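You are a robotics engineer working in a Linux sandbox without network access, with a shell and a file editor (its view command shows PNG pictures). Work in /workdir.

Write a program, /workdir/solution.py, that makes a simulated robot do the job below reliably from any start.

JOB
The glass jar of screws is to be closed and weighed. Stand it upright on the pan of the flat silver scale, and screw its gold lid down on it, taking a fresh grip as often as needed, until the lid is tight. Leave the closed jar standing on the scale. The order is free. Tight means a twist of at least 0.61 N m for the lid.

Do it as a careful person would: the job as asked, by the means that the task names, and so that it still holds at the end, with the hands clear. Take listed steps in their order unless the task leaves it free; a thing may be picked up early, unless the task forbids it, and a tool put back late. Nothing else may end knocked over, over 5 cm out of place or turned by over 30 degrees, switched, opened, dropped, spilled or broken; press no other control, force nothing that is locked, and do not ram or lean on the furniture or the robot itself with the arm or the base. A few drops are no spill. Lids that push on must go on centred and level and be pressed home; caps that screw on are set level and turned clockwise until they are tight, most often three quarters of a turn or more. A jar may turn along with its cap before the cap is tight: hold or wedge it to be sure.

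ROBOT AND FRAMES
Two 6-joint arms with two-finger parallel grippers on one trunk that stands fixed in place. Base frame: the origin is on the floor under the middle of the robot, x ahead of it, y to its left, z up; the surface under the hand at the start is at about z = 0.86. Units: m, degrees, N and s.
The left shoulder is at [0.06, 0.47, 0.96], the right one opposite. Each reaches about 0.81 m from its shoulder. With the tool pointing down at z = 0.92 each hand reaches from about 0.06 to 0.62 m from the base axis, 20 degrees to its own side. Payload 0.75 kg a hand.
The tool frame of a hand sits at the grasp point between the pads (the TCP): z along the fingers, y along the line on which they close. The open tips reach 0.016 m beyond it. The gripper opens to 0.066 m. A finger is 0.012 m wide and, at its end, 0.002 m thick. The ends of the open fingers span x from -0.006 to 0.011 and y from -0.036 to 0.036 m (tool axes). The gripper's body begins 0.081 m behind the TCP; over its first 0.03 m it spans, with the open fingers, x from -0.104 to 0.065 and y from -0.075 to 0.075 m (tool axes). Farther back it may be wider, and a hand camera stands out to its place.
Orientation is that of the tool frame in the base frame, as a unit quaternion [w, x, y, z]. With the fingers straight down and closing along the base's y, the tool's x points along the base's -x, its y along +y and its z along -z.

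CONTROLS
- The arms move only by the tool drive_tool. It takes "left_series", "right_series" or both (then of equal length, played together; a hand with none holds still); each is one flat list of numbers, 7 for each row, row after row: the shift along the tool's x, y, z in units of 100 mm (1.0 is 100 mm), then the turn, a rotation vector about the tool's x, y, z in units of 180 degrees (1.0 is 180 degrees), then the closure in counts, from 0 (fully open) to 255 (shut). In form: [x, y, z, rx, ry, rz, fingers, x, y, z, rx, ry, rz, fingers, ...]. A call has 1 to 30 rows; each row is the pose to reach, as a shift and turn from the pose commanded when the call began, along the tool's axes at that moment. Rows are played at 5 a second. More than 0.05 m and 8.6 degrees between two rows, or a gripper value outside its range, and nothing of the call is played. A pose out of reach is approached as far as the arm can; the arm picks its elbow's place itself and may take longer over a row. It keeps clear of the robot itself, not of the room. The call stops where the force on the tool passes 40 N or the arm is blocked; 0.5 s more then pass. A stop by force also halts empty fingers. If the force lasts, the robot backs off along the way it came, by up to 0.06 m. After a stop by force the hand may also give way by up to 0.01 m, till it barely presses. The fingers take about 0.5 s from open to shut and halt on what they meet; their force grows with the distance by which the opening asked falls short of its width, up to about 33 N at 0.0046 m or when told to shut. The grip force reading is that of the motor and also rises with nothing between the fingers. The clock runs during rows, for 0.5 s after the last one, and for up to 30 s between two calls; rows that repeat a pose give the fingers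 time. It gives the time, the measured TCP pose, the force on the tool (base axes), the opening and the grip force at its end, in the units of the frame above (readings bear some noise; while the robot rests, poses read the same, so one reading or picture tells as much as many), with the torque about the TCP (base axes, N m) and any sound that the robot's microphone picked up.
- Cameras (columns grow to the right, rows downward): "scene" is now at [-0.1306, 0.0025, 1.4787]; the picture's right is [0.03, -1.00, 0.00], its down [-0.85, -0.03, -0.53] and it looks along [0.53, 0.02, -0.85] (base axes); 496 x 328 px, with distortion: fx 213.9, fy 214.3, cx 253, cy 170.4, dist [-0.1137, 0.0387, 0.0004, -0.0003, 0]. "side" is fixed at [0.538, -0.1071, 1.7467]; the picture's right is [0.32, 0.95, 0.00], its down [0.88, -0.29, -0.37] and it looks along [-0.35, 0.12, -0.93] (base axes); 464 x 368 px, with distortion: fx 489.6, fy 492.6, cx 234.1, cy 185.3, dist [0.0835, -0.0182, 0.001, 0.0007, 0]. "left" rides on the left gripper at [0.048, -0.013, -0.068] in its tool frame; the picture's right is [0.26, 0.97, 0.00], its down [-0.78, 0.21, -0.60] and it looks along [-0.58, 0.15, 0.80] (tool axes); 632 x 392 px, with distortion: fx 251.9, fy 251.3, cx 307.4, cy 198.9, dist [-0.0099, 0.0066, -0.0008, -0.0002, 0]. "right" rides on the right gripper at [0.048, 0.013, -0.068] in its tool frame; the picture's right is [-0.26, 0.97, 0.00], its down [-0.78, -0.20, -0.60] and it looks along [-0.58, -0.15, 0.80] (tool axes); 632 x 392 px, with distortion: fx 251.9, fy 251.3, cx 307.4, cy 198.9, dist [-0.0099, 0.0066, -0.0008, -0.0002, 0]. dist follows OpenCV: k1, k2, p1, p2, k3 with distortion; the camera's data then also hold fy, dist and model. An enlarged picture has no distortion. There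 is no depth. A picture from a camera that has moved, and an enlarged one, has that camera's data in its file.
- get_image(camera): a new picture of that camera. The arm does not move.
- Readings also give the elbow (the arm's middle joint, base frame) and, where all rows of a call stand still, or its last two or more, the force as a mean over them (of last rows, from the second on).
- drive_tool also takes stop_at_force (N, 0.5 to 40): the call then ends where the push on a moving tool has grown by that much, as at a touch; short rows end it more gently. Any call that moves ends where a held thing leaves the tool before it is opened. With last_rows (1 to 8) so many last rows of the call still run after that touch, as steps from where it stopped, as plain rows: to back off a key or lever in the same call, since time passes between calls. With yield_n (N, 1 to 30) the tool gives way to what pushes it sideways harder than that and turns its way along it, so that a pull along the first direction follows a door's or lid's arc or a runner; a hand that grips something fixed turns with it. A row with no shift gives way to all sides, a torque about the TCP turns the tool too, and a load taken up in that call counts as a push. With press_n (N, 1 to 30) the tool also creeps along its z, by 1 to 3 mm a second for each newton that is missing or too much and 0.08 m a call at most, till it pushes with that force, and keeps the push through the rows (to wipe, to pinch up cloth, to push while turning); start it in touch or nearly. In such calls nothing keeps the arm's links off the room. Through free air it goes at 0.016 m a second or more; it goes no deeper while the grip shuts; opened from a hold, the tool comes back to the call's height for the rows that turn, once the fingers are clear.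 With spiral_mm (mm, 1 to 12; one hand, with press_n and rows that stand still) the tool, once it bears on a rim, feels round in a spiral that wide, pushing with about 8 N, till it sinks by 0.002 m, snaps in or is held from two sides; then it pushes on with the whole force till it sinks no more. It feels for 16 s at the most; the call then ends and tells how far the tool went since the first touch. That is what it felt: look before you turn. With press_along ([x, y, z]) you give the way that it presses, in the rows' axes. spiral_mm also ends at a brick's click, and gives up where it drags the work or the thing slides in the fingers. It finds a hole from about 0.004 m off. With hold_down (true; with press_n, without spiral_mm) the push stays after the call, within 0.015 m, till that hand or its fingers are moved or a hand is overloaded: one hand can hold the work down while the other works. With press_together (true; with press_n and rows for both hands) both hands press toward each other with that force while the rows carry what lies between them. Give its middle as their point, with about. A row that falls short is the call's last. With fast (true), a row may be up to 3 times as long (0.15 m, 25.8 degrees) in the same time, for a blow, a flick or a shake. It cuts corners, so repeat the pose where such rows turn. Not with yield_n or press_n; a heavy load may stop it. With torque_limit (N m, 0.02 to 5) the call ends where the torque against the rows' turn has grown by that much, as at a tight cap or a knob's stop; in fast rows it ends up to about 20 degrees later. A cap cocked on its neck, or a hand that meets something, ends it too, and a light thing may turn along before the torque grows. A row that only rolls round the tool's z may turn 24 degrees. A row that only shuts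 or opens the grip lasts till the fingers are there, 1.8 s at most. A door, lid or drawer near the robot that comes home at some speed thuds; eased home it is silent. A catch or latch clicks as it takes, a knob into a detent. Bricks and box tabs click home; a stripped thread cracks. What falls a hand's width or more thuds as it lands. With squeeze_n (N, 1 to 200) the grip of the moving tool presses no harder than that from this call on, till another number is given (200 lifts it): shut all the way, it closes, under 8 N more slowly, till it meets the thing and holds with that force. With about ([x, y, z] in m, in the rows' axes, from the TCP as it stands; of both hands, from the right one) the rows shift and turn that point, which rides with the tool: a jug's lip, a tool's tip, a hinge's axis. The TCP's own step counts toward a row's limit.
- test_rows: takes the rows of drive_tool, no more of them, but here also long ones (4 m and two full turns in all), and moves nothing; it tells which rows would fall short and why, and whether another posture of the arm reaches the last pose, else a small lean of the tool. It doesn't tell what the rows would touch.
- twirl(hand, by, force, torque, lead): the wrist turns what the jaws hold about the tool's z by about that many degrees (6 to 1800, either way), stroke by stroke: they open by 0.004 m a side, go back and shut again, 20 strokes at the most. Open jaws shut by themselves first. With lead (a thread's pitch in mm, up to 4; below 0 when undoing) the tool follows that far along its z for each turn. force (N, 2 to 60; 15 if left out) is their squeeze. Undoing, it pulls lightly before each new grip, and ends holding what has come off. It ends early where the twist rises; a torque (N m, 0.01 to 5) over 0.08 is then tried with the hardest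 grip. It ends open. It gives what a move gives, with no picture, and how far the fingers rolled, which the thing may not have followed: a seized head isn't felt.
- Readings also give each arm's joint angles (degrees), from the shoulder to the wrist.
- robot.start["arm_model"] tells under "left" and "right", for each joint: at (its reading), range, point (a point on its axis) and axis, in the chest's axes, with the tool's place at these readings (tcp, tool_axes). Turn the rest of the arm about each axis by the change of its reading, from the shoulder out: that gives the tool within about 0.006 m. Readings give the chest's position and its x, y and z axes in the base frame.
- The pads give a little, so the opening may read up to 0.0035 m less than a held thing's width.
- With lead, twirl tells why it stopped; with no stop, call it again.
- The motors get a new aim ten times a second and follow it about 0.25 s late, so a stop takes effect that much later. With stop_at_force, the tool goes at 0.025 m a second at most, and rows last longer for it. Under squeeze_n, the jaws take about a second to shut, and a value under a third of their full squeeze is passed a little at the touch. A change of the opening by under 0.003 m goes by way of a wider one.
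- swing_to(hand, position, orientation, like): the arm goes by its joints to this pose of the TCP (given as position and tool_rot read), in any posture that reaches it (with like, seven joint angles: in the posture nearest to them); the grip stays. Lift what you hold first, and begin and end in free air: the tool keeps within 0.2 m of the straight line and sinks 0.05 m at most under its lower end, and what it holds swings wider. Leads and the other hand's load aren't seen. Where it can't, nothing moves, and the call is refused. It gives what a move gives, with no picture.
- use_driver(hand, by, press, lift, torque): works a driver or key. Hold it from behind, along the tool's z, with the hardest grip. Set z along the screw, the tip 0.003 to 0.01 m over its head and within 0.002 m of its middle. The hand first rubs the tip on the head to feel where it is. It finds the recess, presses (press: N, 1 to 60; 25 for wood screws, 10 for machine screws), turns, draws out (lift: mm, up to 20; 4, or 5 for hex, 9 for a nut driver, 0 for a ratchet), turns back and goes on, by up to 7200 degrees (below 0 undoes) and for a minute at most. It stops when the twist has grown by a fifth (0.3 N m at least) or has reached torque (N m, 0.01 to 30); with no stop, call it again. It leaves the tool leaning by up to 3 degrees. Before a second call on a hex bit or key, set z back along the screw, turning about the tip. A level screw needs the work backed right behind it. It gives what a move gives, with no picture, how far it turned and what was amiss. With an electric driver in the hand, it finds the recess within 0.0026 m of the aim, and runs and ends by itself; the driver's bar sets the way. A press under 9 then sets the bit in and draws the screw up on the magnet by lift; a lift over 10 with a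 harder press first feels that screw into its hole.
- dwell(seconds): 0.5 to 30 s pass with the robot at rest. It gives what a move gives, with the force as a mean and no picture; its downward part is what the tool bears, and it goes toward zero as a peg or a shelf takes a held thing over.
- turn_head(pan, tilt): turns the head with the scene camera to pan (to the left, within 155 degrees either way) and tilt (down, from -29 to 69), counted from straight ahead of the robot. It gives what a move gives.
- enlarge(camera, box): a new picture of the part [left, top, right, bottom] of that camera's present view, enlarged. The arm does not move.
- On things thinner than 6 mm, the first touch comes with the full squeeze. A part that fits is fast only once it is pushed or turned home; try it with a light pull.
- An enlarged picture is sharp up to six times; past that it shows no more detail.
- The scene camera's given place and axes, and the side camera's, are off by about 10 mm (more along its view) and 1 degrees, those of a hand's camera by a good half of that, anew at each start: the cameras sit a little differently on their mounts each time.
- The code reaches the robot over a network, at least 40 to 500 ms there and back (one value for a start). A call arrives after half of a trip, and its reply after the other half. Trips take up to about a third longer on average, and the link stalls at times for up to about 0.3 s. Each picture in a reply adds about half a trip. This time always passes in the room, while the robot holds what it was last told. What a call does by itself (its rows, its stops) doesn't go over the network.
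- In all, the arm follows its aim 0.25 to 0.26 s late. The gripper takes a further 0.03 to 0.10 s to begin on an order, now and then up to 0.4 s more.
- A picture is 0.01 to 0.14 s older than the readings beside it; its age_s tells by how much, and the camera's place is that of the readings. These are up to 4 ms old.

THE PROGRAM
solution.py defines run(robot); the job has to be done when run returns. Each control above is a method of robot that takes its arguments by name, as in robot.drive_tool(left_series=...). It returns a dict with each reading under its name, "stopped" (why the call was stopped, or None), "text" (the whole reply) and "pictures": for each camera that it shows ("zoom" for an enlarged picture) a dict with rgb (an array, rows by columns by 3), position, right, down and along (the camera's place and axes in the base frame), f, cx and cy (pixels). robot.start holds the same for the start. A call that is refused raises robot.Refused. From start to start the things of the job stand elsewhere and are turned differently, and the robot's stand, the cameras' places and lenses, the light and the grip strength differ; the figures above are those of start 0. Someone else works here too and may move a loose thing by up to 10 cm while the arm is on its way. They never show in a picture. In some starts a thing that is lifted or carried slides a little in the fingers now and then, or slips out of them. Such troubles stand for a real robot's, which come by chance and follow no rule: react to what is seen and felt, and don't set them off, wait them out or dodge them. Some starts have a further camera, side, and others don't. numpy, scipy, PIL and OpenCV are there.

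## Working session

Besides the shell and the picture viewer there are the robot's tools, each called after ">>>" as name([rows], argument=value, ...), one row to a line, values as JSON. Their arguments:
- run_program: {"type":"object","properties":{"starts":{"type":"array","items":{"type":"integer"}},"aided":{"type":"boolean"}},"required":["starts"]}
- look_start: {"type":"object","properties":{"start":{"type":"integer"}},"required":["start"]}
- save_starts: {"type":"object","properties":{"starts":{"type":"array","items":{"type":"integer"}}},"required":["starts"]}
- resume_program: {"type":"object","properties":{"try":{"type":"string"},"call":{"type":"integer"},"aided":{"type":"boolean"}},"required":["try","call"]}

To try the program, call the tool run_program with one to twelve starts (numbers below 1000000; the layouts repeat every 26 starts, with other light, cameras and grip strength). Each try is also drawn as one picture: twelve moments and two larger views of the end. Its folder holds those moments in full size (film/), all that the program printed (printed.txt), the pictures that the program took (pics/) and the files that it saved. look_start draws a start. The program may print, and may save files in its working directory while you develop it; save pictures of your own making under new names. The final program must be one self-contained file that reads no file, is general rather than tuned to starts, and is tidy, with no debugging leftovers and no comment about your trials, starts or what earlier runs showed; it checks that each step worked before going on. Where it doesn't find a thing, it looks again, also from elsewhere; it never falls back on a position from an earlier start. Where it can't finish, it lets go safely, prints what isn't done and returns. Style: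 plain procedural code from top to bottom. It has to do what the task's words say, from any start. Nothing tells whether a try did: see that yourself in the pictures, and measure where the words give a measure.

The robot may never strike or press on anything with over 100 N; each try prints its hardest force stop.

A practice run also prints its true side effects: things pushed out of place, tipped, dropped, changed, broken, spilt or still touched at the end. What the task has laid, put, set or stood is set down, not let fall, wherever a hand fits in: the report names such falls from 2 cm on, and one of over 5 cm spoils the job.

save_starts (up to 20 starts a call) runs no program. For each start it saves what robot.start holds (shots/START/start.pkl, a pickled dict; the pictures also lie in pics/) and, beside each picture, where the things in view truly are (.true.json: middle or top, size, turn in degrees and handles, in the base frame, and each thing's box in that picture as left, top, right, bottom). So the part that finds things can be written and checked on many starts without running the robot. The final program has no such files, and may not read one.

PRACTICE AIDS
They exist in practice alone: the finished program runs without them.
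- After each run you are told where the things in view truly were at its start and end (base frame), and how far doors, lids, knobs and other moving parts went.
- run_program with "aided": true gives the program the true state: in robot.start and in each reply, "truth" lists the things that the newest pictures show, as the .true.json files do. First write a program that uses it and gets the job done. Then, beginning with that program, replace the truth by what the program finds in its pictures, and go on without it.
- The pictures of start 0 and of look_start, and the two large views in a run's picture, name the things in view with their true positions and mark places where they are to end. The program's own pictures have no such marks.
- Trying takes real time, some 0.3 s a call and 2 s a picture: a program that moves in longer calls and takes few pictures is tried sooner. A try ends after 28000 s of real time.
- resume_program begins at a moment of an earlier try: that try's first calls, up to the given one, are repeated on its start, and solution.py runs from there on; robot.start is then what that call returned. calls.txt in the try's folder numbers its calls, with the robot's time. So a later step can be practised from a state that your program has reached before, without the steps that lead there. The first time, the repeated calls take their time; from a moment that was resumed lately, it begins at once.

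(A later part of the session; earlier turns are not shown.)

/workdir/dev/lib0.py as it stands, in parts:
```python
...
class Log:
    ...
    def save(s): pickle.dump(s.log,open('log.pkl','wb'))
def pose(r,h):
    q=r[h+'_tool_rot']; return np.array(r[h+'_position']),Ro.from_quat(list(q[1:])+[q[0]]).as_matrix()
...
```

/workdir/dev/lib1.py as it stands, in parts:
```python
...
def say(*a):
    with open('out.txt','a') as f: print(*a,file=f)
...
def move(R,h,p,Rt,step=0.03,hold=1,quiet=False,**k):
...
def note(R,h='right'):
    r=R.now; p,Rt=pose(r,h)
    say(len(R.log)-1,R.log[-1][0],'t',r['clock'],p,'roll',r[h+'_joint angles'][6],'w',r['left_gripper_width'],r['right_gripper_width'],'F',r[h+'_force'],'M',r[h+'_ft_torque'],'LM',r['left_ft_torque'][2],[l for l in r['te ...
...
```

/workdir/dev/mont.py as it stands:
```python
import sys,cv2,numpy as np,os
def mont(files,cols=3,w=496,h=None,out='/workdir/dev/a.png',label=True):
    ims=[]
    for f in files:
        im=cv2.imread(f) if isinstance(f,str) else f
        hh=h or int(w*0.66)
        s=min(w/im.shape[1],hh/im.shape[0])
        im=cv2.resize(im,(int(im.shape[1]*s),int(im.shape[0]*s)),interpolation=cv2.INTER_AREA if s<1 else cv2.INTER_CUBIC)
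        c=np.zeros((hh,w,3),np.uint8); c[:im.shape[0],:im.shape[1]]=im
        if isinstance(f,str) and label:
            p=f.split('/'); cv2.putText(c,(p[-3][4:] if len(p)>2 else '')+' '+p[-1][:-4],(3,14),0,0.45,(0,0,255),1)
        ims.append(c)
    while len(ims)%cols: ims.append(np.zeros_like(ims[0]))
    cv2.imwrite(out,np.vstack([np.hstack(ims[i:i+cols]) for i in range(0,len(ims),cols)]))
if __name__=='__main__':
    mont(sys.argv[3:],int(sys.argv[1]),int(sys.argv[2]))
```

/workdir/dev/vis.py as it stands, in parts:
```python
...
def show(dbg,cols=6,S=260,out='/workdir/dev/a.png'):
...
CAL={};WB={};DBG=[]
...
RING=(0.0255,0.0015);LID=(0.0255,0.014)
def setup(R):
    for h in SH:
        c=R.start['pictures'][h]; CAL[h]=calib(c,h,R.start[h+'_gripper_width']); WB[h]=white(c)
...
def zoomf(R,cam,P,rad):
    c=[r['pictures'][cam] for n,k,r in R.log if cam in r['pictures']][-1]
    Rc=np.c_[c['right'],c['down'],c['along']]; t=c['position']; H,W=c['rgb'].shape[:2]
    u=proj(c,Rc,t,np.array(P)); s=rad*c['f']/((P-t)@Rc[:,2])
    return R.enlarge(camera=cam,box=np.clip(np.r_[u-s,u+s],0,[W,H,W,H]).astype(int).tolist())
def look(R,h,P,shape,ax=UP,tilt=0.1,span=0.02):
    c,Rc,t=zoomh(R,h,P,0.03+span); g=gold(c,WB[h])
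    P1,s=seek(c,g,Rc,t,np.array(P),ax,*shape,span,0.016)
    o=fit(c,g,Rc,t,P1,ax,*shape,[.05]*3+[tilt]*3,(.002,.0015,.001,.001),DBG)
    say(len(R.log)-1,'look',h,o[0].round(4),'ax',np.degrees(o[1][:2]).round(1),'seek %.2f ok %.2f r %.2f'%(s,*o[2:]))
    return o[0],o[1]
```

```bash
cd /workdir; d=$(ls -d runs/* | tail -1); cut -c1-420 $d/out.txt; python3 dev/mont.py 5 320 $(ls $d/pics/*.png | grep -v scene | tail -n 15)
```

```text
      ('jar', [0.375, -0.141, 0.91], 30.0, 1, 0.863, 0.957) ('lid', [0.371, -0.142, 0.965], -177.0, 1, 0.957, 0.972)
2 drive_tool t 61.2 [ 0.3589 -0.1505  0.9188] roll -7.5 w 0.0584 0.0492 F [-4.0, 6.7, 5.5] M [0.38, 0.24, -0.01] LM -0.01 []
      ('jar', [0.376, -0.142, 0.907], 30.0, 2, 0.86, 0.955) ('lid', [0.371, -0.142, 0.967], -177.0, 1, 0.959, 0.975)
3 drive_tool t 64.8 [ 0.3773 -0.1455  0.972 ] roll 63.8 w 0.0584 0.0492 F [9.7, 8.5, 11.4] M [-0.3, 0.21, -0.06] LM 0.04 []
      ('jar', [0.377, -0.142, 0.907], 30.0, 0, 0.86, 0.953) ('lid', [0.373, -0.143, 0.96], -177.0, 3, 0.951, 0.969)
5 drive_tool t 70.0 [ 0.3798 -0.1444  0.9663] roll 63.9 w 0.0584 0.0492 F [-2.5, -2.7, -0.1] M [0.19, -0.22, 0.0] LM 0.05 ['the right tool went since the first touch: [0.0025, 0.0012, -0.0054]', 'stopped in row 10 (right hand): it sank and bears again, or is held from two sides; the commanded pose is now the measured one']
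      ('jar', [0.377, -0.142, 0.906], 30.0, 0, 0.86, 0.953) ('lid', [0.376, -0.142, 0.954], -177.0, 7, 0.944, 0.965)
7 drive_tool t 73.0 [ 0.3786 -0.1444  0.964 ] roll 153.2 w 0.0581 0.0492 F [-3.3, -2.4, 3.0] M [-0.05, 0.11, 0.05] LM -0.02 []
      ('jar', [0.379, -0.141, 0.907], 30.0, 1, 0.86, 0.954) ('lid', [0.379, -0.14, 0.952], 94.0, 1, 0.944, 0.961)
10 right grip 0 0.066 0.0 None [ 0.3786 -0.1444  0.964 ]
      ('jar', [0.379, -0.141, 0.907], 30.0, 1, 0.86, 0.954) ('lid', [0.379, -0.14, 0.952], 94.0, 1, 0.944, 0.961)
11 drive_tool t 76.8 [ 0.3801 -0.1439  0.9641] roll 64.3 w 0.0581 0.066 F [-8.1, -7.2, -1.2] M [0.23, -0.22, -0.01] LM 0.0 []
12 right grip 255 0.0502 33.5 None [ 0.38   -0.1436  0.9641]
      ('jar', [0.378, -0.141, 0.907], 30.0, 0, 0.86, 0.953) ('lid', [0.378, -0.141, 0.952], 95.0, 0, 0.944, 0.96)
13 drive_tool t 81.2 [ 0.3813 -0.1435  0.9631] roll 153.0 w 0.0581 0.0502 F [-1.2, -0.3, 8.3] M [-0.05, -0.35, 0.06] LM -0.15 []
      ('jar', [0.379, -0.141, 0.907], 30.0, 2, 0.859, 0.955) ('lid', [0.381, -0.141, 0.951], 4.0, 2, 0.943, 0.96)
16 right grip 0 0.066 0.0 None [ 0.3814 -0.1436  0.9631]
      ('jar', [0.378, -0.141, 0.907], 30.0, 1, 0.86, 0.954) ('lid', [0.379, -0.142, 0.951], 4.0, 1, 0.943, 0.959)
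17 drive_tool t 84.9 [ 0.3805 -0.1434  0.9601] roll 64.4 w 0.0581 0.066 F [1.4, 1.9, 2.3] M [0.09, -0.08, -0.01] LM 0.05 []
18 right grip 255 0.0488 33.1 None [ 0.3803 -0.1435  0.9599]
      ('jar', [0.378, -0.141, 0.907], 30.0, 1, 0.86, 0.954) ('lid', [0.379, -0.141, 0.951], 4.0, 1, 0.943, 0.959)
19 drive_tool t 89.4 [ 0.3805 -0.1432  0.9586] roll 153.4 w 0.0581 0.0488 F [6.3, 5.1, 14.3] M [-0.33, 0.14, 0.07] LM -0.15 []
      ('jar', [0.379, -0.141, 0.907], 30.0, 1, 0.86, 0.954) ('lid', [0.38, -0.141, 0.95], -86.0, 1, 0.942, 0.958)
22 right grip 0 0.066 0.1 None [ 0.3805 -0.1433  0.9586]
      ('jar', [0.379, -0.141, 0.907], 30.0, 1, 0.86, 0.954) ('lid', [0.379, -0.141, 0.95], -86.0, 1, 0.942, 0.958)
23 drive_tool t 92.9 [ 0.3807 -0.143   0.9553] roll 64.3 w 0.0581 0.066 F [-0.3, 0.6, 3.0] M [0.07, -0.19, -0.02] LM 0.05 []
24 right grip 255 0.0498 32.8 None [ 0.3804 -0.1428  0.9551]
      ('jar', [0.379, -0.141, 0.907], 30.0, 1, 0.86, 0.954) ('lid', [0.379, -0.141, 0.95], -86.0, 1, 0.942, 0.958)
25 drive_tool t 98.2 [ 0.3778 -0.1395  0.9536] roll 151.2 w 0.0564 0.0498 F [-7.0, -4.7, 4.4] M [0.16, -0.28, 0.79] LM -0.64 []
      ('jar', [0.377, -0.135, 0.907], 19.0, 1, 0.86, 0.954) ('lid', [0.377, -0.136, 0.95], -170.0, 1, 0.941, 0.958)
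28 right grip 0 0.0657 0.0 None [ 0.3778 -0.1395  0.9537]
      ('jar', [0.377, -0.135, 0.907], 19.0, 1, 0.86, 0.954) ('lid', [0.378, -0.136, 0.95], -169.0, 1, 0.941, 0.958)
29 drive_tool t 101.5 [ 0.3898 -0.1501  0.9486] roll 62.4 w 0.0564 0.0657 F [7.4, -2.0, 4.8] M [0.27, 0.05, -0.41] LM 0.46 []
30 right grip 255 0.0459 32.7 None [ 0.3867 -0.1472  0.9495]
      ('jar', [0.369, -0.14, 0.907], 18.0, 1, 0.86, 0.954) ('lid', [0.368, -0.14, 0.949], -171.0, 1, 0.941, 0.958)
31 drive_tool t 106.7 [ 0.3941 -0.1609  0.9508] roll 116.7 w 0.0554 0.0 F [2.8, 2.4, 1.9] M [-0.17, 0.27, -0.05] LM 0.03 ['stopped in row 10 (right hand): the held thing left the tool; the commanded pose is now the measured one']
      ('jar', [0.38, -0.129, 0.909], 24.0, 7, 0.858, 0.959) ('lid', [0.379, -0.124, 0.951], -164.0, 7, 0.94, 0.962)
```

View /workdir/dev/a.png

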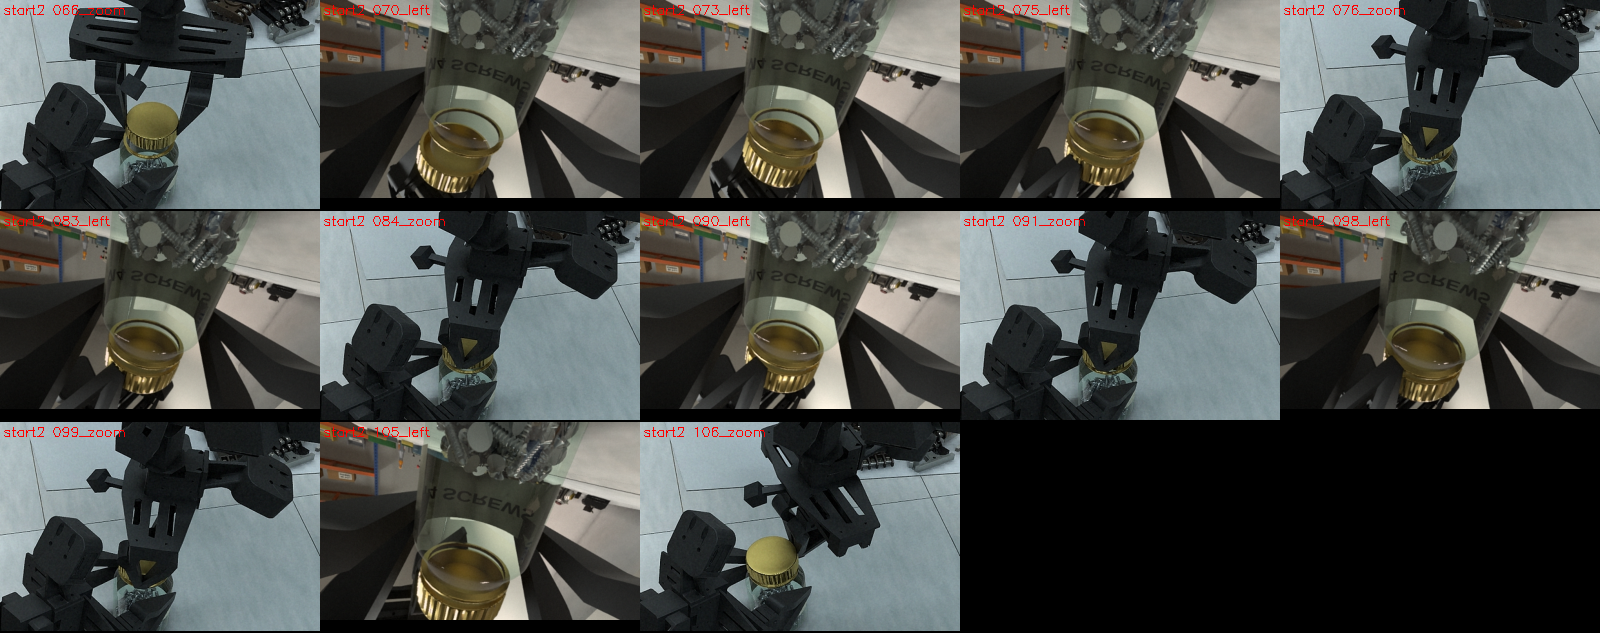

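```bash
cd /workdir; sed -n '76,82p' runs/008_start2/calls.txt; wc -l runs/008_start2/calls.txt; cat > solution.py <<'E'
import sys; sys.path.insert(0,'/workdir/dev')
from vis import *
def run(robot):
    R=Log(robot)
    try: main(R)
    finally: R.save()
def line(R):
    r=R.now; j=R.T['screw jar']; l=R.T['lid']
    y=lambda h:np.degrees(np.arctan2(-pose(r,h)[1][0,1],pose(r,h)[1][1,1])).round(1)
    say(len(R.log)-1,'yawR',y('right'),'yawL',y('left'),'lid',l['yaw'],'jar',j['yaw'],j['centre'],j['tilt'],'L',np.round(r['left_position'],3),'w',r['left_gripper_width'],r['right_gripper_width'],'M',r['right_ft_torque'][2],r['left_ft_torque'][2],r['stopped'] or '')
def main(R):
    R.get_image(camera='scene'); line(R)
    R.drive_tool(right_series=sum([[0,0,0,0,0,i*5/180,255] for i in range(1,7)],[])); line(R)
    for k in range(20):
        R.drive_tool(right_series=[0,0,0,0,0,4/180,255]); line(R)
        if R.now['stopped']: break
    R.dwell(seconds=3); line(R); note(R)
    for k in range(4):
        R.drive_tool(right_series=[0,0,0,0,0,-2/180,255]); line(R)
E
```

```text
76 89.5 s enlarge
77 91.1 s drive_tool
78 92.9 s drive_tool
79 94.3 s drive_tool
80 98.2 s drive_tool
81 98.3 s get_image
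82 98.3 s enlarge
88 runs/008_start2/calls.txt
```

>>> resume_program(try="008_start2", call=79, aided=true)

```text
start 2: the program ran to its end; ended at 118 s after 27 calls; force stops 0; side effects: screw jar is still touched; screw jar/cap is still touched; picture: runs/009_start2/film.png
truly, at the start (base frame, m): screw jar middle [0.372, -0.142, 0.906], turned 29.0 degrees; kitchen scale pan top [0.418, 0.15, 0.878], turned -90.0 degrees; kitchen scale tare button middle [0.314, 0.095, 0.879], slid to -0.0 (shut 0.0, open 0.002); lid middle [0.3, -0.02, 0.867], turned -90.0 degrees; kitchen scale middle [0.4, 0.15, 0.869], turned -90.0 degrees; test card middle [0.31, 0.325, 0.86], turned 0.0 degrees; label roll middle [0.6, 0.05, 0.886], turned -90.0 degrees; short rail clamp middle [0.595, -0.353, 0.866], turned -81.0 degrees; relay socket middle [0.618, -0.305, 0.869], turned -89.0 degrees; relay socket middle [0.637, -0.312, 0.885], turned -50.0 degrees; long rail clamp middle [0.593, -0.38, 0.866], turned -90.0 degrees; relay socket middle [0.632, -0.373, 0.885], turned -70.0 degrees; relay socket middle [0.667, -0.313, 0.897], turned -106.0 degrees; relay socket middle [0.63, -0.369, 0.869], turned -67.0 degrees
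truly, at the end (base frame, m): screw jar middle [0.376, -0.136, 0.907], turned 20.0 degrees; kitchen scale pan top [0.418, 0.15, 0.878], turned -90.0 degrees; lid middle [0.377, -0.138, 0.95], turned -172.0 degrees; kitchen scale tare button middle [0.314, 0.095, 0.879], slid to -0.0 (shut 0.0, open 0.002); kitchen scale middle [0.4, 0.15, 0.869], turned -90.0 degrees; label roll middle [0.6, 0.05, 0.886], turned -90.0 degrees; relay socket middle [0.618, -0.305, 0.869], turned -89.0 degrees; short rail clamp middle [0.595, -0.353, 0.866], turned -81.0 degrees; long rail clamp middle [0.593, -0.38, 0.866], turned -90.0 degrees; relay socket middle [0.668, -0.304, 0.869], turned -89.0 degrees; relay socket middle [0.63, -0.369, 0.869], turned -67.0 degrees; grey terminal block with a red wire middle [0.594, -0.449, 0.864], turned -90.0 degrees
truly, parts that move: kitchen scale tare button slides from 0 (shut) to 2 (open) mm: -0 at the start, -0 to -0 on the way, -0 at the end
```

```bash
cd /workdir; d=$(ls -d runs/* | tail -1); cut -c1-220 $d/out.txt
```

```text
1 yawR -18.1 yawL -62.7 lid -86.0 jar 30.0 [0.379, -0.141, 0.907] 1 L [ 0.362 -0.15   0.918] w 0.0581 0.0498 M -0.04 0.07 
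2 yawR -47.6 yawL -62.8 lid -116.0 jar 30.0 [0.378, -0.141, 0.907] 1 L [ 0.362 -0.15   0.918] w 0.0581 0.0498 M 0.09 -0.02 
3 yawR -51.6 yawL -62.8 lid -120.0 jar 30.0 [0.378, -0.141, 0.907] 1 L [ 0.362 -0.15   0.918] w 0.0581 0.0498 M 0.09 0.0 
4 yawR -55.4 yawL -62.8 lid -124.0 jar 30.0 [0.378, -0.141, 0.907] 1 L [ 0.362 -0.15   0.918] w 0.0581 0.0498 M 0.07 -0.06 
5 yawR -59.5 yawL -62.8 lid -128.0 jar 30.0 [0.379, -0.141, 0.907] 1 L [ 0.362 -0.15   0.918] w 0.0581 0.0498 M 0.07 -0.07 
6 yawR -63.9 yawL -62.8 lid -132.0 jar 30.0 [0.378, -0.141, 0.907] 1 L [ 0.362 -0.15   0.918] w 0.0581 0.0498 M 0.07 -0.03 
7 yawR -67.5 yawL -62.8 lid -136.0 jar 30.0 [0.378, -0.141, 0.907] 1 L [ 0.362 -0.15   0.918] w 0.0581 0.0498 M 0.09 -0.07 
8 yawR -71.8 yawL -62.7 lid -140.0 jar 30.0 [0.378, -0.141, 0.907] 1 L [ 0.362 -0.15   0.918] w 0.0581 0.0498 M 0.07 -0.09 
9 yawR -75.6 yawL -62.7 lid -144.0 jar 30.0 [0.378, -0.141, 0.907] 1 L [ 0.362 -0.15   0.918] w 0.0581 0.0498 M 0.11 -0.09 
10 yawR -78.9 yawL -62.7 lid -147.0 jar 30.0 [0.378, -0.141, 0.907] 1 L [ 0.362 -0.15   0.918] w 0.0581 0.0498 M 0.24 -0.23 
11 yawR -82.5 yawL -62.7 lid -151.0 jar 30.0 [0.378, -0.141, 0.907] 1 L [ 0.362 -0.15   0.918] w 0.0581 0.0498 M 0.46 -0.4 
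12 yawR -86.0 yawL -62.6 lid -154.0 jar 28.0 [0.378, -0.14, 0.907] 1 L [ 0.362 -0.15   0.918] w 0.0578 0.0498 M 0.52 -0.42 
13 yawR -89.7 yawL -62.7 lid -158.0 jar 27.0 [0.378, -0.14, 0.907] 1 L [ 0.362 -0.15   0.918] w 0.0574 0.0498 M 0.62 -0.54 
14 yawR -92.9 yawL -62.7 lid -161.0 jar 27.0 [0.378, -0.14, 0.907] 1 L [ 0.362 -0.15   0.918] w 0.0574 0.0498 M 0.78 -0.67 
15 yawR -97.1 yawL -62.8 lid -165.0 jar 23.0 [0.377, -0.138, 0.907] 2 L [ 0.362 -0.15   0.918] w 0.0568 0.0498 M 0.73 -0.55 
16 yawR -100.5 yawL -62.8 lid -168.0 jar 20.0 [0.376, -0.137, 0.907] 2 L [ 0.362 -0.15   0.918] w 0.0564 0.0498 M 0.84 -0.66 
17 yawR -104.5 yawL -62.8 lid -171.0 jar 20.0 [0.376, -0.137, 0.907] 2 L [ 0.362 -0.15   0.918] w 0.0564 0.0498 M 0.86 -0.86 
18 yawR -108.7 yawL -62.7 lid -171.0 jar 20.0 [0.376, -0.137, 0.907] 2 L [ 0.362 -0.15   0.918] w 0.0564 0.0498 M 0.76 -0.77 
19 yawR -114.0 yawL -62.7 lid -170.0 jar 20.0 [0.376, -0.137, 0.907] 2 L [ 0.362 -0.15   0.918] w 0.0564 0.0492 M 0.38 -0.33 
20 yawR -117.2 yawL -62.7 lid -170.0 jar 20.0 [0.376, -0.137, 0.907] 2 L [ 0.362 -0.15   0.918] w 0.0564 0.0488 M 0.71 -0.66 
21 yawR -120.3 yawL -62.8 lid -171.0 jar 20.0 [0.376, -0.137, 0.907] 2 L [ 0.362 -0.15   0.918] w 0.0564 0.0488 M 0.93 -0.77 
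22 yawR -123.4 yawL -62.7 lid -173.0 jar 20.0 [0.376, -0.137, 0.907] 2 L [ 0.362 -0.15   0.918] w 0.0564 0.0488 M 1.08 -0.85 
23 yawR -123.7 yawL -62.8 lid -173.0 jar 19.0 [0.376, -0.137, 0.907] 2 L [ 0.362 -0.15   0.918] w 0.0564 0.0488 M 1.08 -0.86 
23 dwell t 115.2 [ 0.3766 -0.1402  0.9536] roll 169.8 w 0.0564 0.0488 F [0.6, 4.3, 7.1] M [-0.36, 0.01, 1.08] LM -0.86 []
24 yawR -123.7 yawL -62.8 lid -173.0 jar 19.0 [0.376, -0.137, 0.907] 2 L [ 0.362 -0.15   0.918] w 0.0564 0.0488 M 0.65 -0.72 
25 yawR -123.4 yawL -62.7 lid -173.0 jar 19.0 [0.376, -0.137, 0.907] 2 L [ 0.362 -0.15   0.918] w 0.0564 0.0488 M 0.18 -0.3 
26 yawR -122.9 yawL -62.7 lid -173.0 jar 20.0 [0.376, -0.137, 0.907] 2 L [ 0.362 -0.15   0.918] w 0.0564 0.0488 M -0.25 0.18 
27 yawR -122.1 yawL -62.5 lid -172.0 jar 20.0 [0.376, -0.136, 0.907] 2 L [ 0.362 -0.15   0.918] w 0.0564 0.0488 M -0.45 0.32 
```

```bash
cd /workdir; cat > solution.py <<'E'
import sys; sys.path.insert(0,'/workdir/dev')
from vis import *
def run(robot):
    R=Log(robot)
    try: main(R)
    finally: R.save(); show(DBG,6,240,'dbg.png')
def polar(h,a,r,z): return np.r_[SH[h]+r*Rz(a)[:2,0],z]
def quat(Rt): q=Ro.from_matrix(Rt).as_quat(); return [q[3],*q[:3]]
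def wig(R,h,a,r,z,pit,like):
    p=polar(h,a,r,z); Rt=ori(a,pit); m=R.start['arm_model'][h]
    q=ik(m,p,Rt,np.radians(like))
    R.swing_to(hand=h,position=p.tolist(),orientation=[float(x) for x in quat(Rt)],like=np.insert(np.degrees(q),2,0).tolist())
    say(h,r,'swing lag',np.degrees(q-qs(R.now,h)).round(1),'q',np.degrees(q).round(),'t',R.now['clock'])
    c=q; lag=[]
    for d in [2,-2,2,-2]:
        c1=q+np.radians(d)*np.array([1,1,-1,1,1,1]); p0,R0,_=fk(m,c); out=[]
        for f in [.33,.67,1,1]:
            p1,R1,_=fk(m,c+(c1-c)*f); out+=list(R0.T@(p1-p0)*10)+list(rv(R0.T@R1)/np.pi)+[0]
        rr=R.drive_tool(**{h+'_series':[float(x) for x in out]}); c=c1
        lag.append(np.degrees(c-ik(m,*pose(rr,h),qs(rr,h)))/2+np.degrees(c-qs(rr,h))/2)
    lag=np.array(lag); say('   half',np.abs(lag[0::2].mean(0)-lag[1::2].mean(0)).round(2)/2,'mid',lag.mean(0).round(2),'rep',np.abs(lag[:2]-lag[2:]).max(0).round(2))
def main(R):
    setup(R); say([CAL[h][2] for h in SH])
    wig(R,'right',5,0.25,1.1,90,[5,-20,100,0,97,0])
    wig(R,'left',-20,0.40,1.03,10,[20,-10,140,0,-30,0])
    r=R.drive_tool(left_series=[0]*6+[255],right_series=[0]*6+[255]); say('grip',r['left_grasp_force'],r['right_grasp_force'])
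    R.drive_tool(left_series=[0]*7,right_series=[0]*7)
    R.turn_head(pan=0,tilt=50); R.get_image(camera='scene')
    for y in [-.25,-.03,.19]: zoomf(R,'scene',np.array([.4,y,.88]),.16)
    ring=np.r_[R.T['screw jar']['centre'][:2],0.939]
    zoomf(R,'scene',ring,.07); zoomf(R,'scene',np.array(R.T['lid']['centre']),.07)
    wig(R,'right',35,0.5,1.03,90,[35,20,70,0,90,0])
    a=az('right',ring); d=np.linalg.norm(ring[:2]-SH['right'])
    if d<.54:
        for yaw in [a+60,a-30,a-120]:
            move(R,'right',ring+[0,0,0.055],ori(yaw),quiet=True); rr,ax=look(R,'right',ring,RING); rr,ax=look(R,'right',rr,RING,span=0.004)
    move(R,'right',polar('right',5,.3,1.1),ori(0),quiet=True)
    wig(R,'left',-70,0.68,1.03,0,[70,30,90,0,-20,0])
E
```

```text
(no output)
```

>>> run_program(starts=[1,3,4,5,7,9,16,21], aided=true)

```text
start 1: the program crashed; ended at 40 s after 30 calls; force stops 0; side effects: none; picture: runs/010_start1/film.png
truly, at the start (base frame, m): screw jar middle [0.514, -0.104, 0.906], turned -106.0 degrees; kitchen scale pan top [0.468, 0.15, 0.878], turned -90.0 degrees; kitchen scale tare button middle [0.364, 0.095, 0.879], slid to -0.0 (shut 0.0, open 0.002); lid middle [0.35, -0.02, 0.867], turned -90.0 degrees; kitchen scale middle [0.45, 0.15, 0.869], turned -90.0 degrees; test card middle [0.36, 0.325, 0.86], turned 0.0 degrees; pale nylon housing middle [0.658, -0.748, 0.865], turned 65.0 degrees; tubular connector middle [0.657, -0.722, 0.865], turned -24.0 degrees; tubular connector middle [0.655, -0.777, 0.865], turned -160.0 degrees; screw bag middle [0.661, -0.673, 0.867]; tubular connector middle [0.671, -0.727, 0.873], turned -82.0 degrees; yellowed nylon housing middle [0.683, -0.777, 0.881], turned -29.0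 degrees; yellowed nylon housing middle [0.671, -0.797, 0.865], turned -91.0 degrees; tubular connector middle [0.683, -0.768, 0.865], turned -134.0 degrees; label roll middle [0.65, 0.05, 0.886], turned -90.0 degrees; tubular connector middle [0.677, -0.82, 0.865], turned -172.0 degrees
truly, at the end (base frame, m): screw jar middle [0.514, -0.104, 0.906], turned -106.0 degrees; kitchen scale pan top [0.468, 0.15, 0.878], turned -90.0 degrees; lid middle [0.35, -0.02, 0.867], turned -90.0 degrees; kitchen scale tare button middle [0.364, 0.095, 0.879], slid to -0.0 (shut 0.0, open 0.002); kitchen scale middle [0.45, 0.15, 0.869], turned -90.0 degrees; long rail clamp middle [0.643, -0.38, 0.866], turned -90.0 degrees; grey terminal block with a red wire middle [0.644, -0.449, 0.864], turned -90.0 degrees; short rail clamp middle [0.645, -0.353, 0.866], turned -81.0 degrees; two-pole barrier strip middle [0.671, -0.505, 0.87], turned -94.0 degrees; relay socket middle [0.694, -0.389, 0.899], turned 117.0 degrees; relay socket middle [0.682, -0.373, 0.885], turned -70.0 degrees; relay socket middle [0.68, -0.369, 0.869], turned -67.0 degrees; two-pole nylon block middle [0.688, -0.451, 0.868], turned -121.0 degrees; relay socket middle [0.668, -0.305, 0.869], turned -89.0 degrees; smoked plug-in relay middle [0.708, -0.406, 0.874], turned -62.0 degrees; relay socket middle [0.687, -0.312, 0.885], turned -50.0 degrees
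truly, parts that move: kitchen scale tare button slides from 0 (shut) to 2 (open) mm: -0 at the start, -0 to -0 on the way, -0 at the end; dryer heat dial turns from -50 (shut) to 50 (open) degrees: -50 at the start, -50 to -50 on the way, -50 at the end; printer power switch turns from -25 (shut) to 25 (open) degrees: -25 at the start, -25 to -25 on the way, -25 at the end; dryer heat switch turns from -25 (shut) to 25 (open) degrees: -25 at the start, -25 to -25 on the way, -25 at the end; print key slides from 0 (shut) to 4 (open) mm: -0 at the start, -0 to -0 on the way, -0 at the end
Traceback (most recent call last):
  File "solution.py", line 6, in run
    finally: R.save(); show(DBG,6,240,'dbg.png')
                       ~~~~^^^^^^^^^^^^^^^^^^^^^
  File "/workdir/dev/vis.py", line 68, in show
    cv2.imwrite(out,np.vstack([np.hstack(ims[i:i+cols]) for i in range(0,len(ims),cols)]))
                    ~~~~~~~~~^^^^^^^^^^^^^^^^^^^^^^^^^^^^^^^^^^^^^^^^^^^^^^^^^^^^^^^^^^^^
ValueError: need at least one array to concatenate

start 3: the program ran to its end; ended at 56 s after 39 calls; force stops 0; side effects: none; picture: runs/010_start3/film.png
truly, at the start (base frame, m): screw jar middle [0.289, -0.159, 0.906], turned 68.0 degrees; kitchen scale pan top [0.418, 0.15, 0.878], turned -90.0 degrees; kitchen scale tare button middle [0.314, 0.095, 0.879], slid to -0.0 (shut 0.0, open 0.002); lid middle [0.3, -0.02, 0.867], turned -90.0 degrees; kitchen scale middle [0.4, 0.15, 0.869], turned -90.0 degrees; test card middle [0.31, 0.325, 0.86], turned 0.0 degrees; label roll middle [0.6, 0.05, 0.886], turned -90.0 degrees; short rail clamp middle [0.595, -0.353, 0.866], turned -81.0 degrees; relay socket middle [0.618, -0.305, 0.869], turned -89.0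 degrees; relay socket middle [0.637, -0.312, 0.885], turned -50.0 degrees; long rail clamp middle [0.593, -0.38, 0.866], turned -90.0 degrees; relay socket middle [0.632, -0.373, 0.885], turned -70.0 degrees; relay socket middle [0.667, -0.313, 0.897], turned -106.0 degrees; relay socket middle [0.63, -0.369, 0.869], turned -67.0 degrees; relay socket middle [0.644, -0.389, 0.899], turned 117.0 degrees
truly, at the end (base frame, m): screw jar middle [0.289, -0.159, 0.906], turned 68.0 degrees; kitchen scale pan top [0.418, 0.15, 0.878], turned -90.0 degrees; lid middle [0.3, -0.02, 0.867], turned -90.0 degrees; kitchen scale tare button middle [0.314, 0.095, 0.879], slid to -0.0 (shut 0.0, open 0.002); long rail clamp middle [0.593, -0.38, 0.866], turned -90.0 degrees; grey terminal block with a red wire middle [0.594, -0.449, 0.864], turned -90.0 degrees; short rail clamp middle [0.595, -0.353, 0.866], turned -81.0 degrees; relay socket middle [0.644, -0.389, 0.899], turned 117.0 degrees; kitchen scale middle [0.4, 0.15, 0.869], turned -90.0 degrees; two-pole barrier strip middle [0.621, -0.505, 0.87], turned -94.0 degrees; relay socket middle [0.632, -0.373, 0.885], turned -70.0 degrees; two-pole nylon block middle [0.638, -0.451, 0.868], turned -121.0 degrees; relay socket middle [0.63, -0.369, 0.869], turned -67.0 degrees; smoked plug-in relay middle [0.658, -0.406, 0.874], turned -62.0 degrees; relay socket middle [0.618, -0.305, 0.869], turned -89.0 degrees; relay socket middle [0.637, -0.312, 0.885], turned -50.0 degrees
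truly, parts that move: kitchen scale tare button slides from 0 (shut) to 2 (open) mm: -0 at the start, -0 to -0 on the way, -0 at the end; printer power switch turns from -25 (shut) to 25 (open) degrees: -25 at the start, -25 to -25 on the way, -25 at the end; print key slides from 0 (shut) to 4 (open) mm: -0 at the start, -0 to -0 on the way, -0 at the end; dryer heat dial turns from -50 (shut) to 50 (open) degrees: -50 at the start, -50 to -50 on the way, -50 at the end; grey push button cap slides from 0 (shut) to 5 (open) mm: -0 at the start, -0 to -0 on the way, -0 at the end

start 4: the program ran to its end; ended at 65 s after 39 calls; force stops 0; side effects: none; picture: runs/010_start4/film.png
truly, at the start (base frame, m): screw jar middle [0.344, -0.19, 0.906], turned 108.0 degrees; kitchen scale pan top [0.418, 0.15, 0.878], turned -90.0 degrees; kitchen scale tare button middle [0.314, 0.095, 0.879], slid to -0.0 (shut 0.0, open 0.002); lid middle [0.3, -0.02, 0.867], turned -90.0 degrees; kitchen scale middle [0.4, 0.15, 0.869], turned -90.0 degrees; short rail clamp middle [0.595, -0.353, 0.866], turned -81.0 degrees; test card middle [0.31, 0.325, 0.86], turned 0.0 degrees; long rail clamp middle [0.593, -0.38, 0.866], turned -90.0 degrees; label roll middle [0.6, 0.05, 0.886], turned -90.0 degrees; relay socket middle [0.618, -0.305, 0.869], turned -89.0 degrees; relay socket middle [0.637, -0.311, 0.885], turned -50.0 degrees; relay socket middle [0.632, -0.373, 0.885], turned -70.0 degrees; relay socket middle [0.644, -0.389, 0.899], turned 117.0 degrees; relay socket middle [0.63, -0.369, 0.869], turned -67.0 degrees; relay socket middle [0.667, -0.313, 0.897], turned -106.0 degrees; grey terminal block with a red wire middle [0.594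, -0.449, 0.864], turned -90.0 degrees
truly, at the end (base frame, m): screw jar middle [0.344, -0.19, 0.906], turned 108.0 degrees; kitchen scale pan top [0.418, 0.15, 0.878], turned -90.0 degrees; lid middle [0.3, -0.02, 0.867], turned -90.0 degrees; kitchen scale tare button middle [0.314, 0.095, 0.879], slid to -0.0 (shut 0.0, open 0.002); kitchen scale middle [0.4, 0.15, 0.869], turned -90.0 degrees; long rail clamp middle [0.593, -0.38, 0.866], turned -90.0 degrees; grey terminal block with a red wire middle [0.594, -0.449, 0.864], turned -90.0 degrees; short rail clamp middle [0.595, -0.353, 0.866], turned -81.0 degrees; label roll middle [0.6, 0.05, 0.886], turned -90.0 degrees; relay socket middle [0.644, -0.389, 0.899], turned 117.0 degrees; two-pole barrier strip middle [0.621, -0.505, 0.87], turned -94.0 degrees; relay socket middle [0.618, -0.305, 0.869], turned -89.0 degrees; relay socket middle [0.632, -0.373, 0.885], turned -70.0 degrees; two-pole nylon block middle [0.639, -0.451, 0.868], turned -121.0 degrees; relay socket middle [0.63, -0.369, 0.869], turned -67.0 degrees; relay socket middle [0.637, -0.311, 0.885], turned -50.0 degrees
truly, parts that move: kitchen scale tare button slides from 0 (shut) to 2 (open) mm: -0 at the start, -0 to -0 on the way, -0 at the end; dryer heat dial turns from -50 (shut) to 50 (open) degrees: -50 at the start, -50 to -50 on the way, -50 at the end; printer power switch turns from -25 (shut) to 25 (open) degrees: -25 at the start, -25 to -25 on the way, -25 at the end; print key slides from 0 (shut) to 4 (open) mm: -0 at the start, -0 to -0 on the way, -0 at the end; dryer door turns from 0 (shut) to 110 (open) degrees: 0 at the start, 0 to 0 on the way, 0 at the end; grey push button cap slides from 0 (shut)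 to 5 (open) mm: -0 at the start, -0 to -0 on the way, -0 at the end

start 5: the program crashed; ended at 21 s after 18 calls; force stops 0; side effects: none; picture: runs/010_start5/film.png
truly, at the start (base frame, m): screw jar middle [0.328, -0.248, 0.906], turned 25.0 degrees; kitchen scale pan top [0.418, 0.1, 0.878], turned -90.0 degrees; microfibre cloth middle [0.412, 0.498, 0.863], its own corners [[0.287, 0.626, 0.863], [0.282, 0.382, 0.864], [0.529, 0.376, 0.863], [0.533, 0.619, 0.864]], 100% lying open; test card middle [0.31, 0.275, 0.86], turned 0.0 degrees; long rail clamp middle [0.593, -0.43, 0.866], turned -90.0 degrees; short rail clamp middle [0.595, -0.403, 0.866], turned -81.0 degrees; dryer door middle [0.729, 0.548, 0.988], turned to 0.0 degrees (shut 0.0, open 110.0); dryer heat dial middle [0.731, 0.4, 0.986], turned to -50.0 degrees (shut -50.0, open 50.0); relay socket middle [0.644, -0.439, 0.899], turned 117.0 degrees; relay socket middle [0.632, -0.423, 0.885], turned -70.0 degrees; rubber stamp middle [0.6, 0.26, 0.899], turned -80.0 degrees; relay socket middle [0.618, -0.355, 0.869], turned -89.0 degrees; grey terminal block with a red wire middle [0.594, -0.499, 0.864], turned -90.0 degrees; relay socket middle [0.637, -0.361, 0.885], turned -50.0 degrees; relay socket middle [0.63, -0.419, 0.869], turned -67.0 degrees; relay socket middle [0.667, -0.363, 0.897], turned -106.0 degrees
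truly, at the end (base frame, m): screw jar middle [0.328, -0.248, 0.906], turned 25.0 degrees; kitchen scale pan top [0.418, 0.1, 0.878], turned -90.0 degrees; test card middle [0.31, 0.275, 0.86], turned 0.0 degrees; rubber stamp middle [0.6, 0.26, 0.899], turned -80.0 degrees; microfibre cloth middle [0.412, 0.498, 0.863], its own corners [[0.287, 0.626, 0.863], [0.282, 0.382, 0.864], [0.529, 0.376, 0.863], [0.533, 0.619, 0.864]], 100% lying open; kitchen scale middle [0.4, 0.1, 0.869], turned -90.0 degrees; ink pad middle [0.685, 0.27, 0.866], turned -90.0 degrees; dryer heat dial middle [0.731, 0.4, 0.986], turned to -50.0 degrees (shut -50.0, open 50.0); dryer heat switch middle [0.726, 0.4, 0.915], turned to -25.0 degrees (shut -25.0, open 25.0); kitchen scale tare button middle [0.314, 0.045, 0.879], slid to -0.0 (shut 0.0, open 0.002); long rail clamp middle [0.593, -0.43, 0.866], turned -90.0 degrees; dryer door middle [0.729, 0.548, 0.988], turned to 0.0 degrees (shut 0.0, open 110.0); short rail clamp middle [0.595, -0.403, 0.866], turned -81.0 degrees; grey terminal block with a red wire middle [0.594, -0.499, 0.864], turned -90.0 degrees; relay socket middle [0.632, -0.423, 0.885], turned -70.0 degrees; relay socket middle [0.644, -0.439, 0.899], turned 117.0 degrees
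truly, parts that move: dryer door turns from 0 (shut) to 110 (open) degrees: 0 at the start, 0 to 0 on the way, 0 at the end; dryer heat dial turns from -50 (shut) to 50 (open) degrees: -50 at the start, -50 to -50 on the way, -50 at the end; dryer heat switch turns from -25 (shut) to 25 (open) degrees: -25 at the start, -25 to -25 on the way, -25 at the end; kitchen scale tare button slides from 0 (shut) to 2 (open) mm: -0 at the start, -0 to -0 on the way, -0 at the end; print key slides from 0 (shut) to 4 (open) mm: -0 at the start, -0 to -0 on the way, -0 at the end
Traceback (most recent call last):
  File "solution.py", line 5, in run
    try: main(R)
         ~~~~^^^
  File "solution.py", line 31, in main
    zoomf(R,'scene',ring,.07); zoomf(R,'scene',np.array(R.T['lid']['centre']),.07)
                                                        ~~~^^^^^^^
KeyError: 'lid'

During handling of the above exception, another exception occurred:

Traceback (most recent call last):
  File "solution.py", line 6, in run
    finally: R.save(); show(DBG,6,240,'dbg.png')
                       ~~~~^^^^^^^^^^^^^^^^^^^^^
  File "/workdir/dev/vis.py", line 68, in show
    cv2.imwrite(out,np.vstack([np.hstack(ims[i:i+cols]) for i in range(0,len(ims),cols)]))
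                    ~~~~~~~~~^^^^^^^^^^^^^^^^^^^^^^^^^^^^^^^^^^^^^^^^^^^^^^^^^^^^^^^^^^^^
ValueError: need at least one array to concatenate

start 7: the program ran to its end; ended at 62 s after 39 calls; force stops 0; side effects: none; picture: runs/010_start7/film.png
truly, at the start (base frame, m): screw jar middle [0.423, -0.081, 0.906], turned 29.0 degrees; kitchen scale pan top [0.418, 0.1, 0.878], turned -90.0 degrees; kitchen scale tare button middle [0.314, 0.045, 0.879], slid to -0.0 (shut 0.0, open 0.002); lid middle [0.3, -0.07, 0.867], turned -90.0 degrees; kitchen scale middle [0.4, 0.1, 0.869], turned -90.0 degrees; test card middle [0.31, 0.275, 0.86], turned 0.0 degrees; label roll middle [0.6, 0.0, 0.886], turned -90.0 degrees; rubber stamp middle [0.6, 0.26, 0.899], turned -80.0 degrees
truly, at the end (base frame, m): screw jar middle [0.423, -0.081, 0.906], turned 29.0 degrees; kitchen scale pan top [0.418, 0.1, 0.878], turned -90.0 degrees; lid middle [0.3, -0.07, 0.867], turned -90.0 degrees; kitchen scale tare button middle [0.314, 0.045, 0.879], slid to -0.0 (shut 0.0, open 0.002); kitchen scale middle [0.4, 0.1, 0.869], turned -90.0 degrees; long rail clamp middle [0.593, -0.43, 0.866], turned -90.0 degrees; short rail clamp middle [0.595, -0.403, 0.866], turned -81.0 degrees; grey terminal block with a red wire middle [0.594, -0.499, 0.864], turned -90.0 degrees; relay socket middle [0.644, -0.439, 0.899], turned 117.0 degrees; relay socket middle [0.632, -0.423, 0.885], turned -70.0 degrees; label roll middle [0.6, 0.0, 0.886], turned -90.0 degrees; relay socket middle [0.63, -0.419, 0.869], turned -67.0 degrees; relay socket middle [0.618, -0.355, 0.869], turned -89.0 degrees; relay socket middle [0.637, -0.362, 0.885], turned -50.0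 degrees; two-pole barrier strip middle [0.621, -0.555, 0.87], turned -94.0 degrees; two-pole nylon block middle [0.638, -0.501, 0.868], turned -121.0 degrees
truly, parts that move: kitchen scale tare button slides from 0 (shut) to 2 (open) mm: -0 at the start, -0 to -0 on the way, -0 at the end; dryer heat dial turns from -50 (shut) to 50 (open) degrees: -50 at the start, -50 to -50 on the way, -50 at the end; dryer heat switch turns from -25 (shut) to 25 (open) degrees: -25 at the start, -25 to -25 on the way, -25 at the end; printer power switch turns from -25 (shut) to 25 (open) degrees: -25 at the start, -25 to -25 on the way, -25 at the end; dryer door turns from 0 (shut) to 110 (open) degrees: 0 at the start, 0 to 0 on the way, 0 at the end; print key slides from 0 (shut) to 4 (open) mm: -0 at the start, -0 to -0 on the way, -0 at the end

start 9: the program ran to its end; ended at 64 s after 39 calls; force stops 0; side effects: none; picture: runs/010_start9/film.png
truly, at the start (base frame, m): screw jar middle [0.412, -0.213, 0.906], turned -66.0 degrees; kitchen scale pan top [0.418, 0.1, 0.878], turned -90.0 degrees; kitchen scale tare button middle [0.314, 0.045, 0.879], slid to -0.0 (shut 0.0, open 0.002); lid middle [0.3, -0.07, 0.867], turned -90.0 degrees; kitchen scale middle [0.4, 0.1, 0.869], turned -90.0 degrees; test card middle [0.31, 0.275, 0.86], turned 0.0 degrees; label roll middle [0.6, 0.0, 0.886], turned -90.0 degrees
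truly, at the end (base frame, m): screw jar middle [0.412, -0.213, 0.906], turned -66.0 degrees; kitchen scale pan top [0.418, 0.1, 0.878], turned -90.0 degrees; lid middle [0.3, -0.07, 0.867], turned -90.0 degrees; kitchen scale tare button middle [0.314, 0.045, 0.879], slid to -0.0 (shut 0.0, open 0.002); kitchen scale middle [0.4, 0.1, 0.869], turned -90.0 degrees; long rail clamp middle [0.593, -0.43, 0.866], turned -90.0 degrees; short rail clamp middle [0.595, -0.403, 0.866], turned -81.0 degrees; grey terminal block with a red wire middle [0.594, -0.499, 0.864], turned -90.0 degrees; relay socket middle [0.644, -0.439, 0.899], turned 117.0 degrees; relay socket middle [0.632, -0.423, 0.885], turned -70.0 degrees; label roll middle [0.6, 0.0, 0.886], turned -90.0 degrees; relay socket middle [0.63, -0.419, 0.869], turned -67.0 degrees; relay socket middle [0.618, -0.355, 0.869], turned -89.0 degrees; relay socket middle [0.637, -0.361, 0.885], turned -50.0 degrees; two-pole barrier strip middle [0.621, -0.555, 0.87], turned -94.0 degrees; two-pole nylon block middle [0.639, -0.501, 0.868], turned -121.0 degrees
truly, parts that move: kitchen scale tare button slides from 0 (shut) to 2 (open) mm: -0 at the start, -0 to -0 on the way, -0 at the end; dryer heat dial turns from -50 (shut) to 50 (open) degrees: -50 at the start, -50 to -50 on the way, -50 at the end; dryer heat switch turns from -25 (shut) to 25 (open) degrees: -25 at the start, -25 to -25 on the way, -25 at the end; printer power switch turns from -25 (shut) to 25 (open) degrees: -25 at the start, -25 to -25 on the way, -25 at the end; dryer door turns from 0 (shut) to 110 (open) degrees: 0 at the start, 0 to 0 on the way, 0 at the end

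start 16: the program ran to its end; ended at 57 s after 39 calls; force stops 0; side effects: none; picture: runs/010_start16/film.png
truly, at the start (base frame, m): screw jar middle [0.429, -0.248, 0.906], turned 30.0 degrees; kitchen scale pan top [0.468, 0.1, 0.878], turned -90.0 degrees; kitchen scale tare button middle [0.364, 0.045, 0.879], slid to -0.0 (shut 0.0, open 0.002); lid middle [0.35, -0.07, 0.867], turned -90.0 degrees; kitchen scale middle [0.45, 0.1, 0.869], turned -90.0 degrees; test card middle [0.36, 0.275, 0.86], turned 0.0 degrees; label roll middle [0.65, 0.0, 0.886], turned -90.0 degrees
truly, at the end (base frame, m): screw jar middle [0.429, -0.248, 0.906], turned 30.0 degrees; kitchen scale pan top [0.468, 0.1, 0.878], turned -90.0 degrees; lid middle [0.35, -0.07, 0.867], turned -90.0 degrees; kitchen scale tare button middle [0.364, 0.045, 0.879], slid to -0.0 (shut 0.0, open 0.002); kitchen scale middle [0.45, 0.1, 0.869], turned -90.0 degrees; long rail clamp middle [0.643, -0.43, 0.866], turned -90.0 degrees; short rail clamp middle [0.645, -0.403, 0.866], turned -81.0 degrees; grey terminal block with a red wire middle [0.644, -0.499, 0.864], turned -90.0 degrees; relay socket middle [0.682, -0.423, 0.885], turned -70.0 degrees; relay socket middle [0.694, -0.439, 0.899], turned 117.0 degrees; relay socket middle [0.668, -0.355, 0.869], turned -89.0 degrees; relay socket middle [0.68, -0.419, 0.869], turned -67.0 degrees; relay socket middle [0.687, -0.362, 0.885], turned -50.0 degrees; two-pole barrier strip middle [0.671, -0.555, 0.87], turned -94.0 degrees; label roll middle [0.65, 0.0, 0.886], turned -90.0 degrees; two-pole nylon block middle [0.688, -0.501, 0.868], turned -121.0 degrees
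truly, parts that move: kitchen scale tare button slides from 0 (shut) to 2 (open) mm: -0 at the start, -0 to -0 on the way, -0 at the end; dryer heat dial turns from -50 (shut) to 50 (open) degrees: -50 at the start, -50 to -50 on the way, -50 at the end; dryer heat switch turns from -25 (shut) to 25 (open) degrees: -25 at the start, -25 to -25 on the way, -25 at the end; printer power switch turns from -25 (shut) to 25 (open) degrees: -25 at the start, -25 to -25 on the way, -25 at the end; dryer door turns from 0 (shut) to 110 (open) degrees: 0 at the start, 0 to 0 on the way, 0 at the end

start 21: the program crashed; ended at 41 s after 30 calls; force stops 0; side effects: none; picture: runs/010_start21/film.png
truly, at the start (base frame, m): screw jar middle [0.417, 0.009, 0.906], turned 25.0 degrees; kitchen scale pan top [0.418, 0.15, 0.878], turned -90.0 degrees; kitchen scale tare button middle [0.314, 0.095, 0.879], slid to -0.0 (shut 0.0, open 0.002); lid middle [0.3, -0.02, 0.867], turned -90.0 degrees; kitchen scale middle [0.4, 0.15, 0.869], turned -90.0 degrees; test card middle [0.31, 0.325, 0.86], turned 0.0 degrees; label roll middle [0.6, 0.05, 0.886], turned -90.0 degrees
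truly, at the end (base frame, m): screw jar middle [0.417, 0.009, 0.906], turned 25.0 degrees; kitchen scale pan top [0.418, 0.15, 0.878], turned -90.0 degrees; lid middle [0.3, -0.02, 0.867], turned -90.0 degrees; kitchen scale tare button middle [0.314, 0.095, 0.879], slid to -0.0 (shut 0.0, open 0.002); long rail clamp middle [0.593, -0.38, 0.866], turned -90.0 degrees; kitchen scale middle [0.4, 0.15, 0.869], turned -90.0 degrees; grey terminal block with a red wire middle [0.594, -0.449, 0.864], turned -90.0 degrees; short rail clamp middle [0.595, -0.353, 0.866], turned -81.0 degrees; relay socket middle [0.644, -0.389, 0.899], turned 117.0 degrees; two-pole barrier strip middle [0.621, -0.505, 0.87], turned -94.0 degrees; relay socket middle [0.632, -0.373, 0.885], turned -70.0 degrees; two-pole nylon block middle [0.638, -0.451, 0.868], turned -121.0 degrees; relay socket middle [0.618, -0.305, 0.869], turned -89.0 degrees; relay socket middle [0.63, -0.369, 0.869], turned -67.0 degrees; label roll middle [0.6, 0.05, 0.886], turned -90.0 degrees; smoked plug-in relay middle [0.658, -0.406, 0.874], turned -62.0 degrees
truly, parts that move: kitchen scale tare button slides from 0 (shut) to 2 (open) mm: -0 at the start, -0 to -0 on the way, -0 at the end; dryer heat dial turns from -50 (shut) to 50 (open) degrees: -50 at the start, -50 to -50 on the way, -50 at the end; printer power switch turns from -25 (shut) to 25 (open) degrees: -25 at the start, -25 to -25 on the way, -25 at the end; dryer heat switch turns from -25 (shut) to 25 (open) degrees: -25 at the start, -25 to -25 on the way, -25 at the end; print key slides from 0 (shut) to 4 (open) mm: -0 at the start, -0 to -0 on the way, -0 at the end
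Traceback (most recent call last):
  File "solution.py", line 6, in run
    finally: R.save(); show(DBG,6,240,'dbg.png')
                       ~~~~^^^^^^^^^^^^^^^^^^^^^
  File "/workdir/dev/vis.py", line 68, in show
    cv2.imwrite(out,np.vstack([np.hstack(ims[i:i+cols]) for i in range(0,len(ims),cols)]))
                    ~~~~~~~~~^^^^^^^^^^^^^^^^^^^^^^^^^^^^^^^^^^^^^^^^^^^^^^^^^^^^^^^^^^^^
ValueError: need at least one array to concatenate
```

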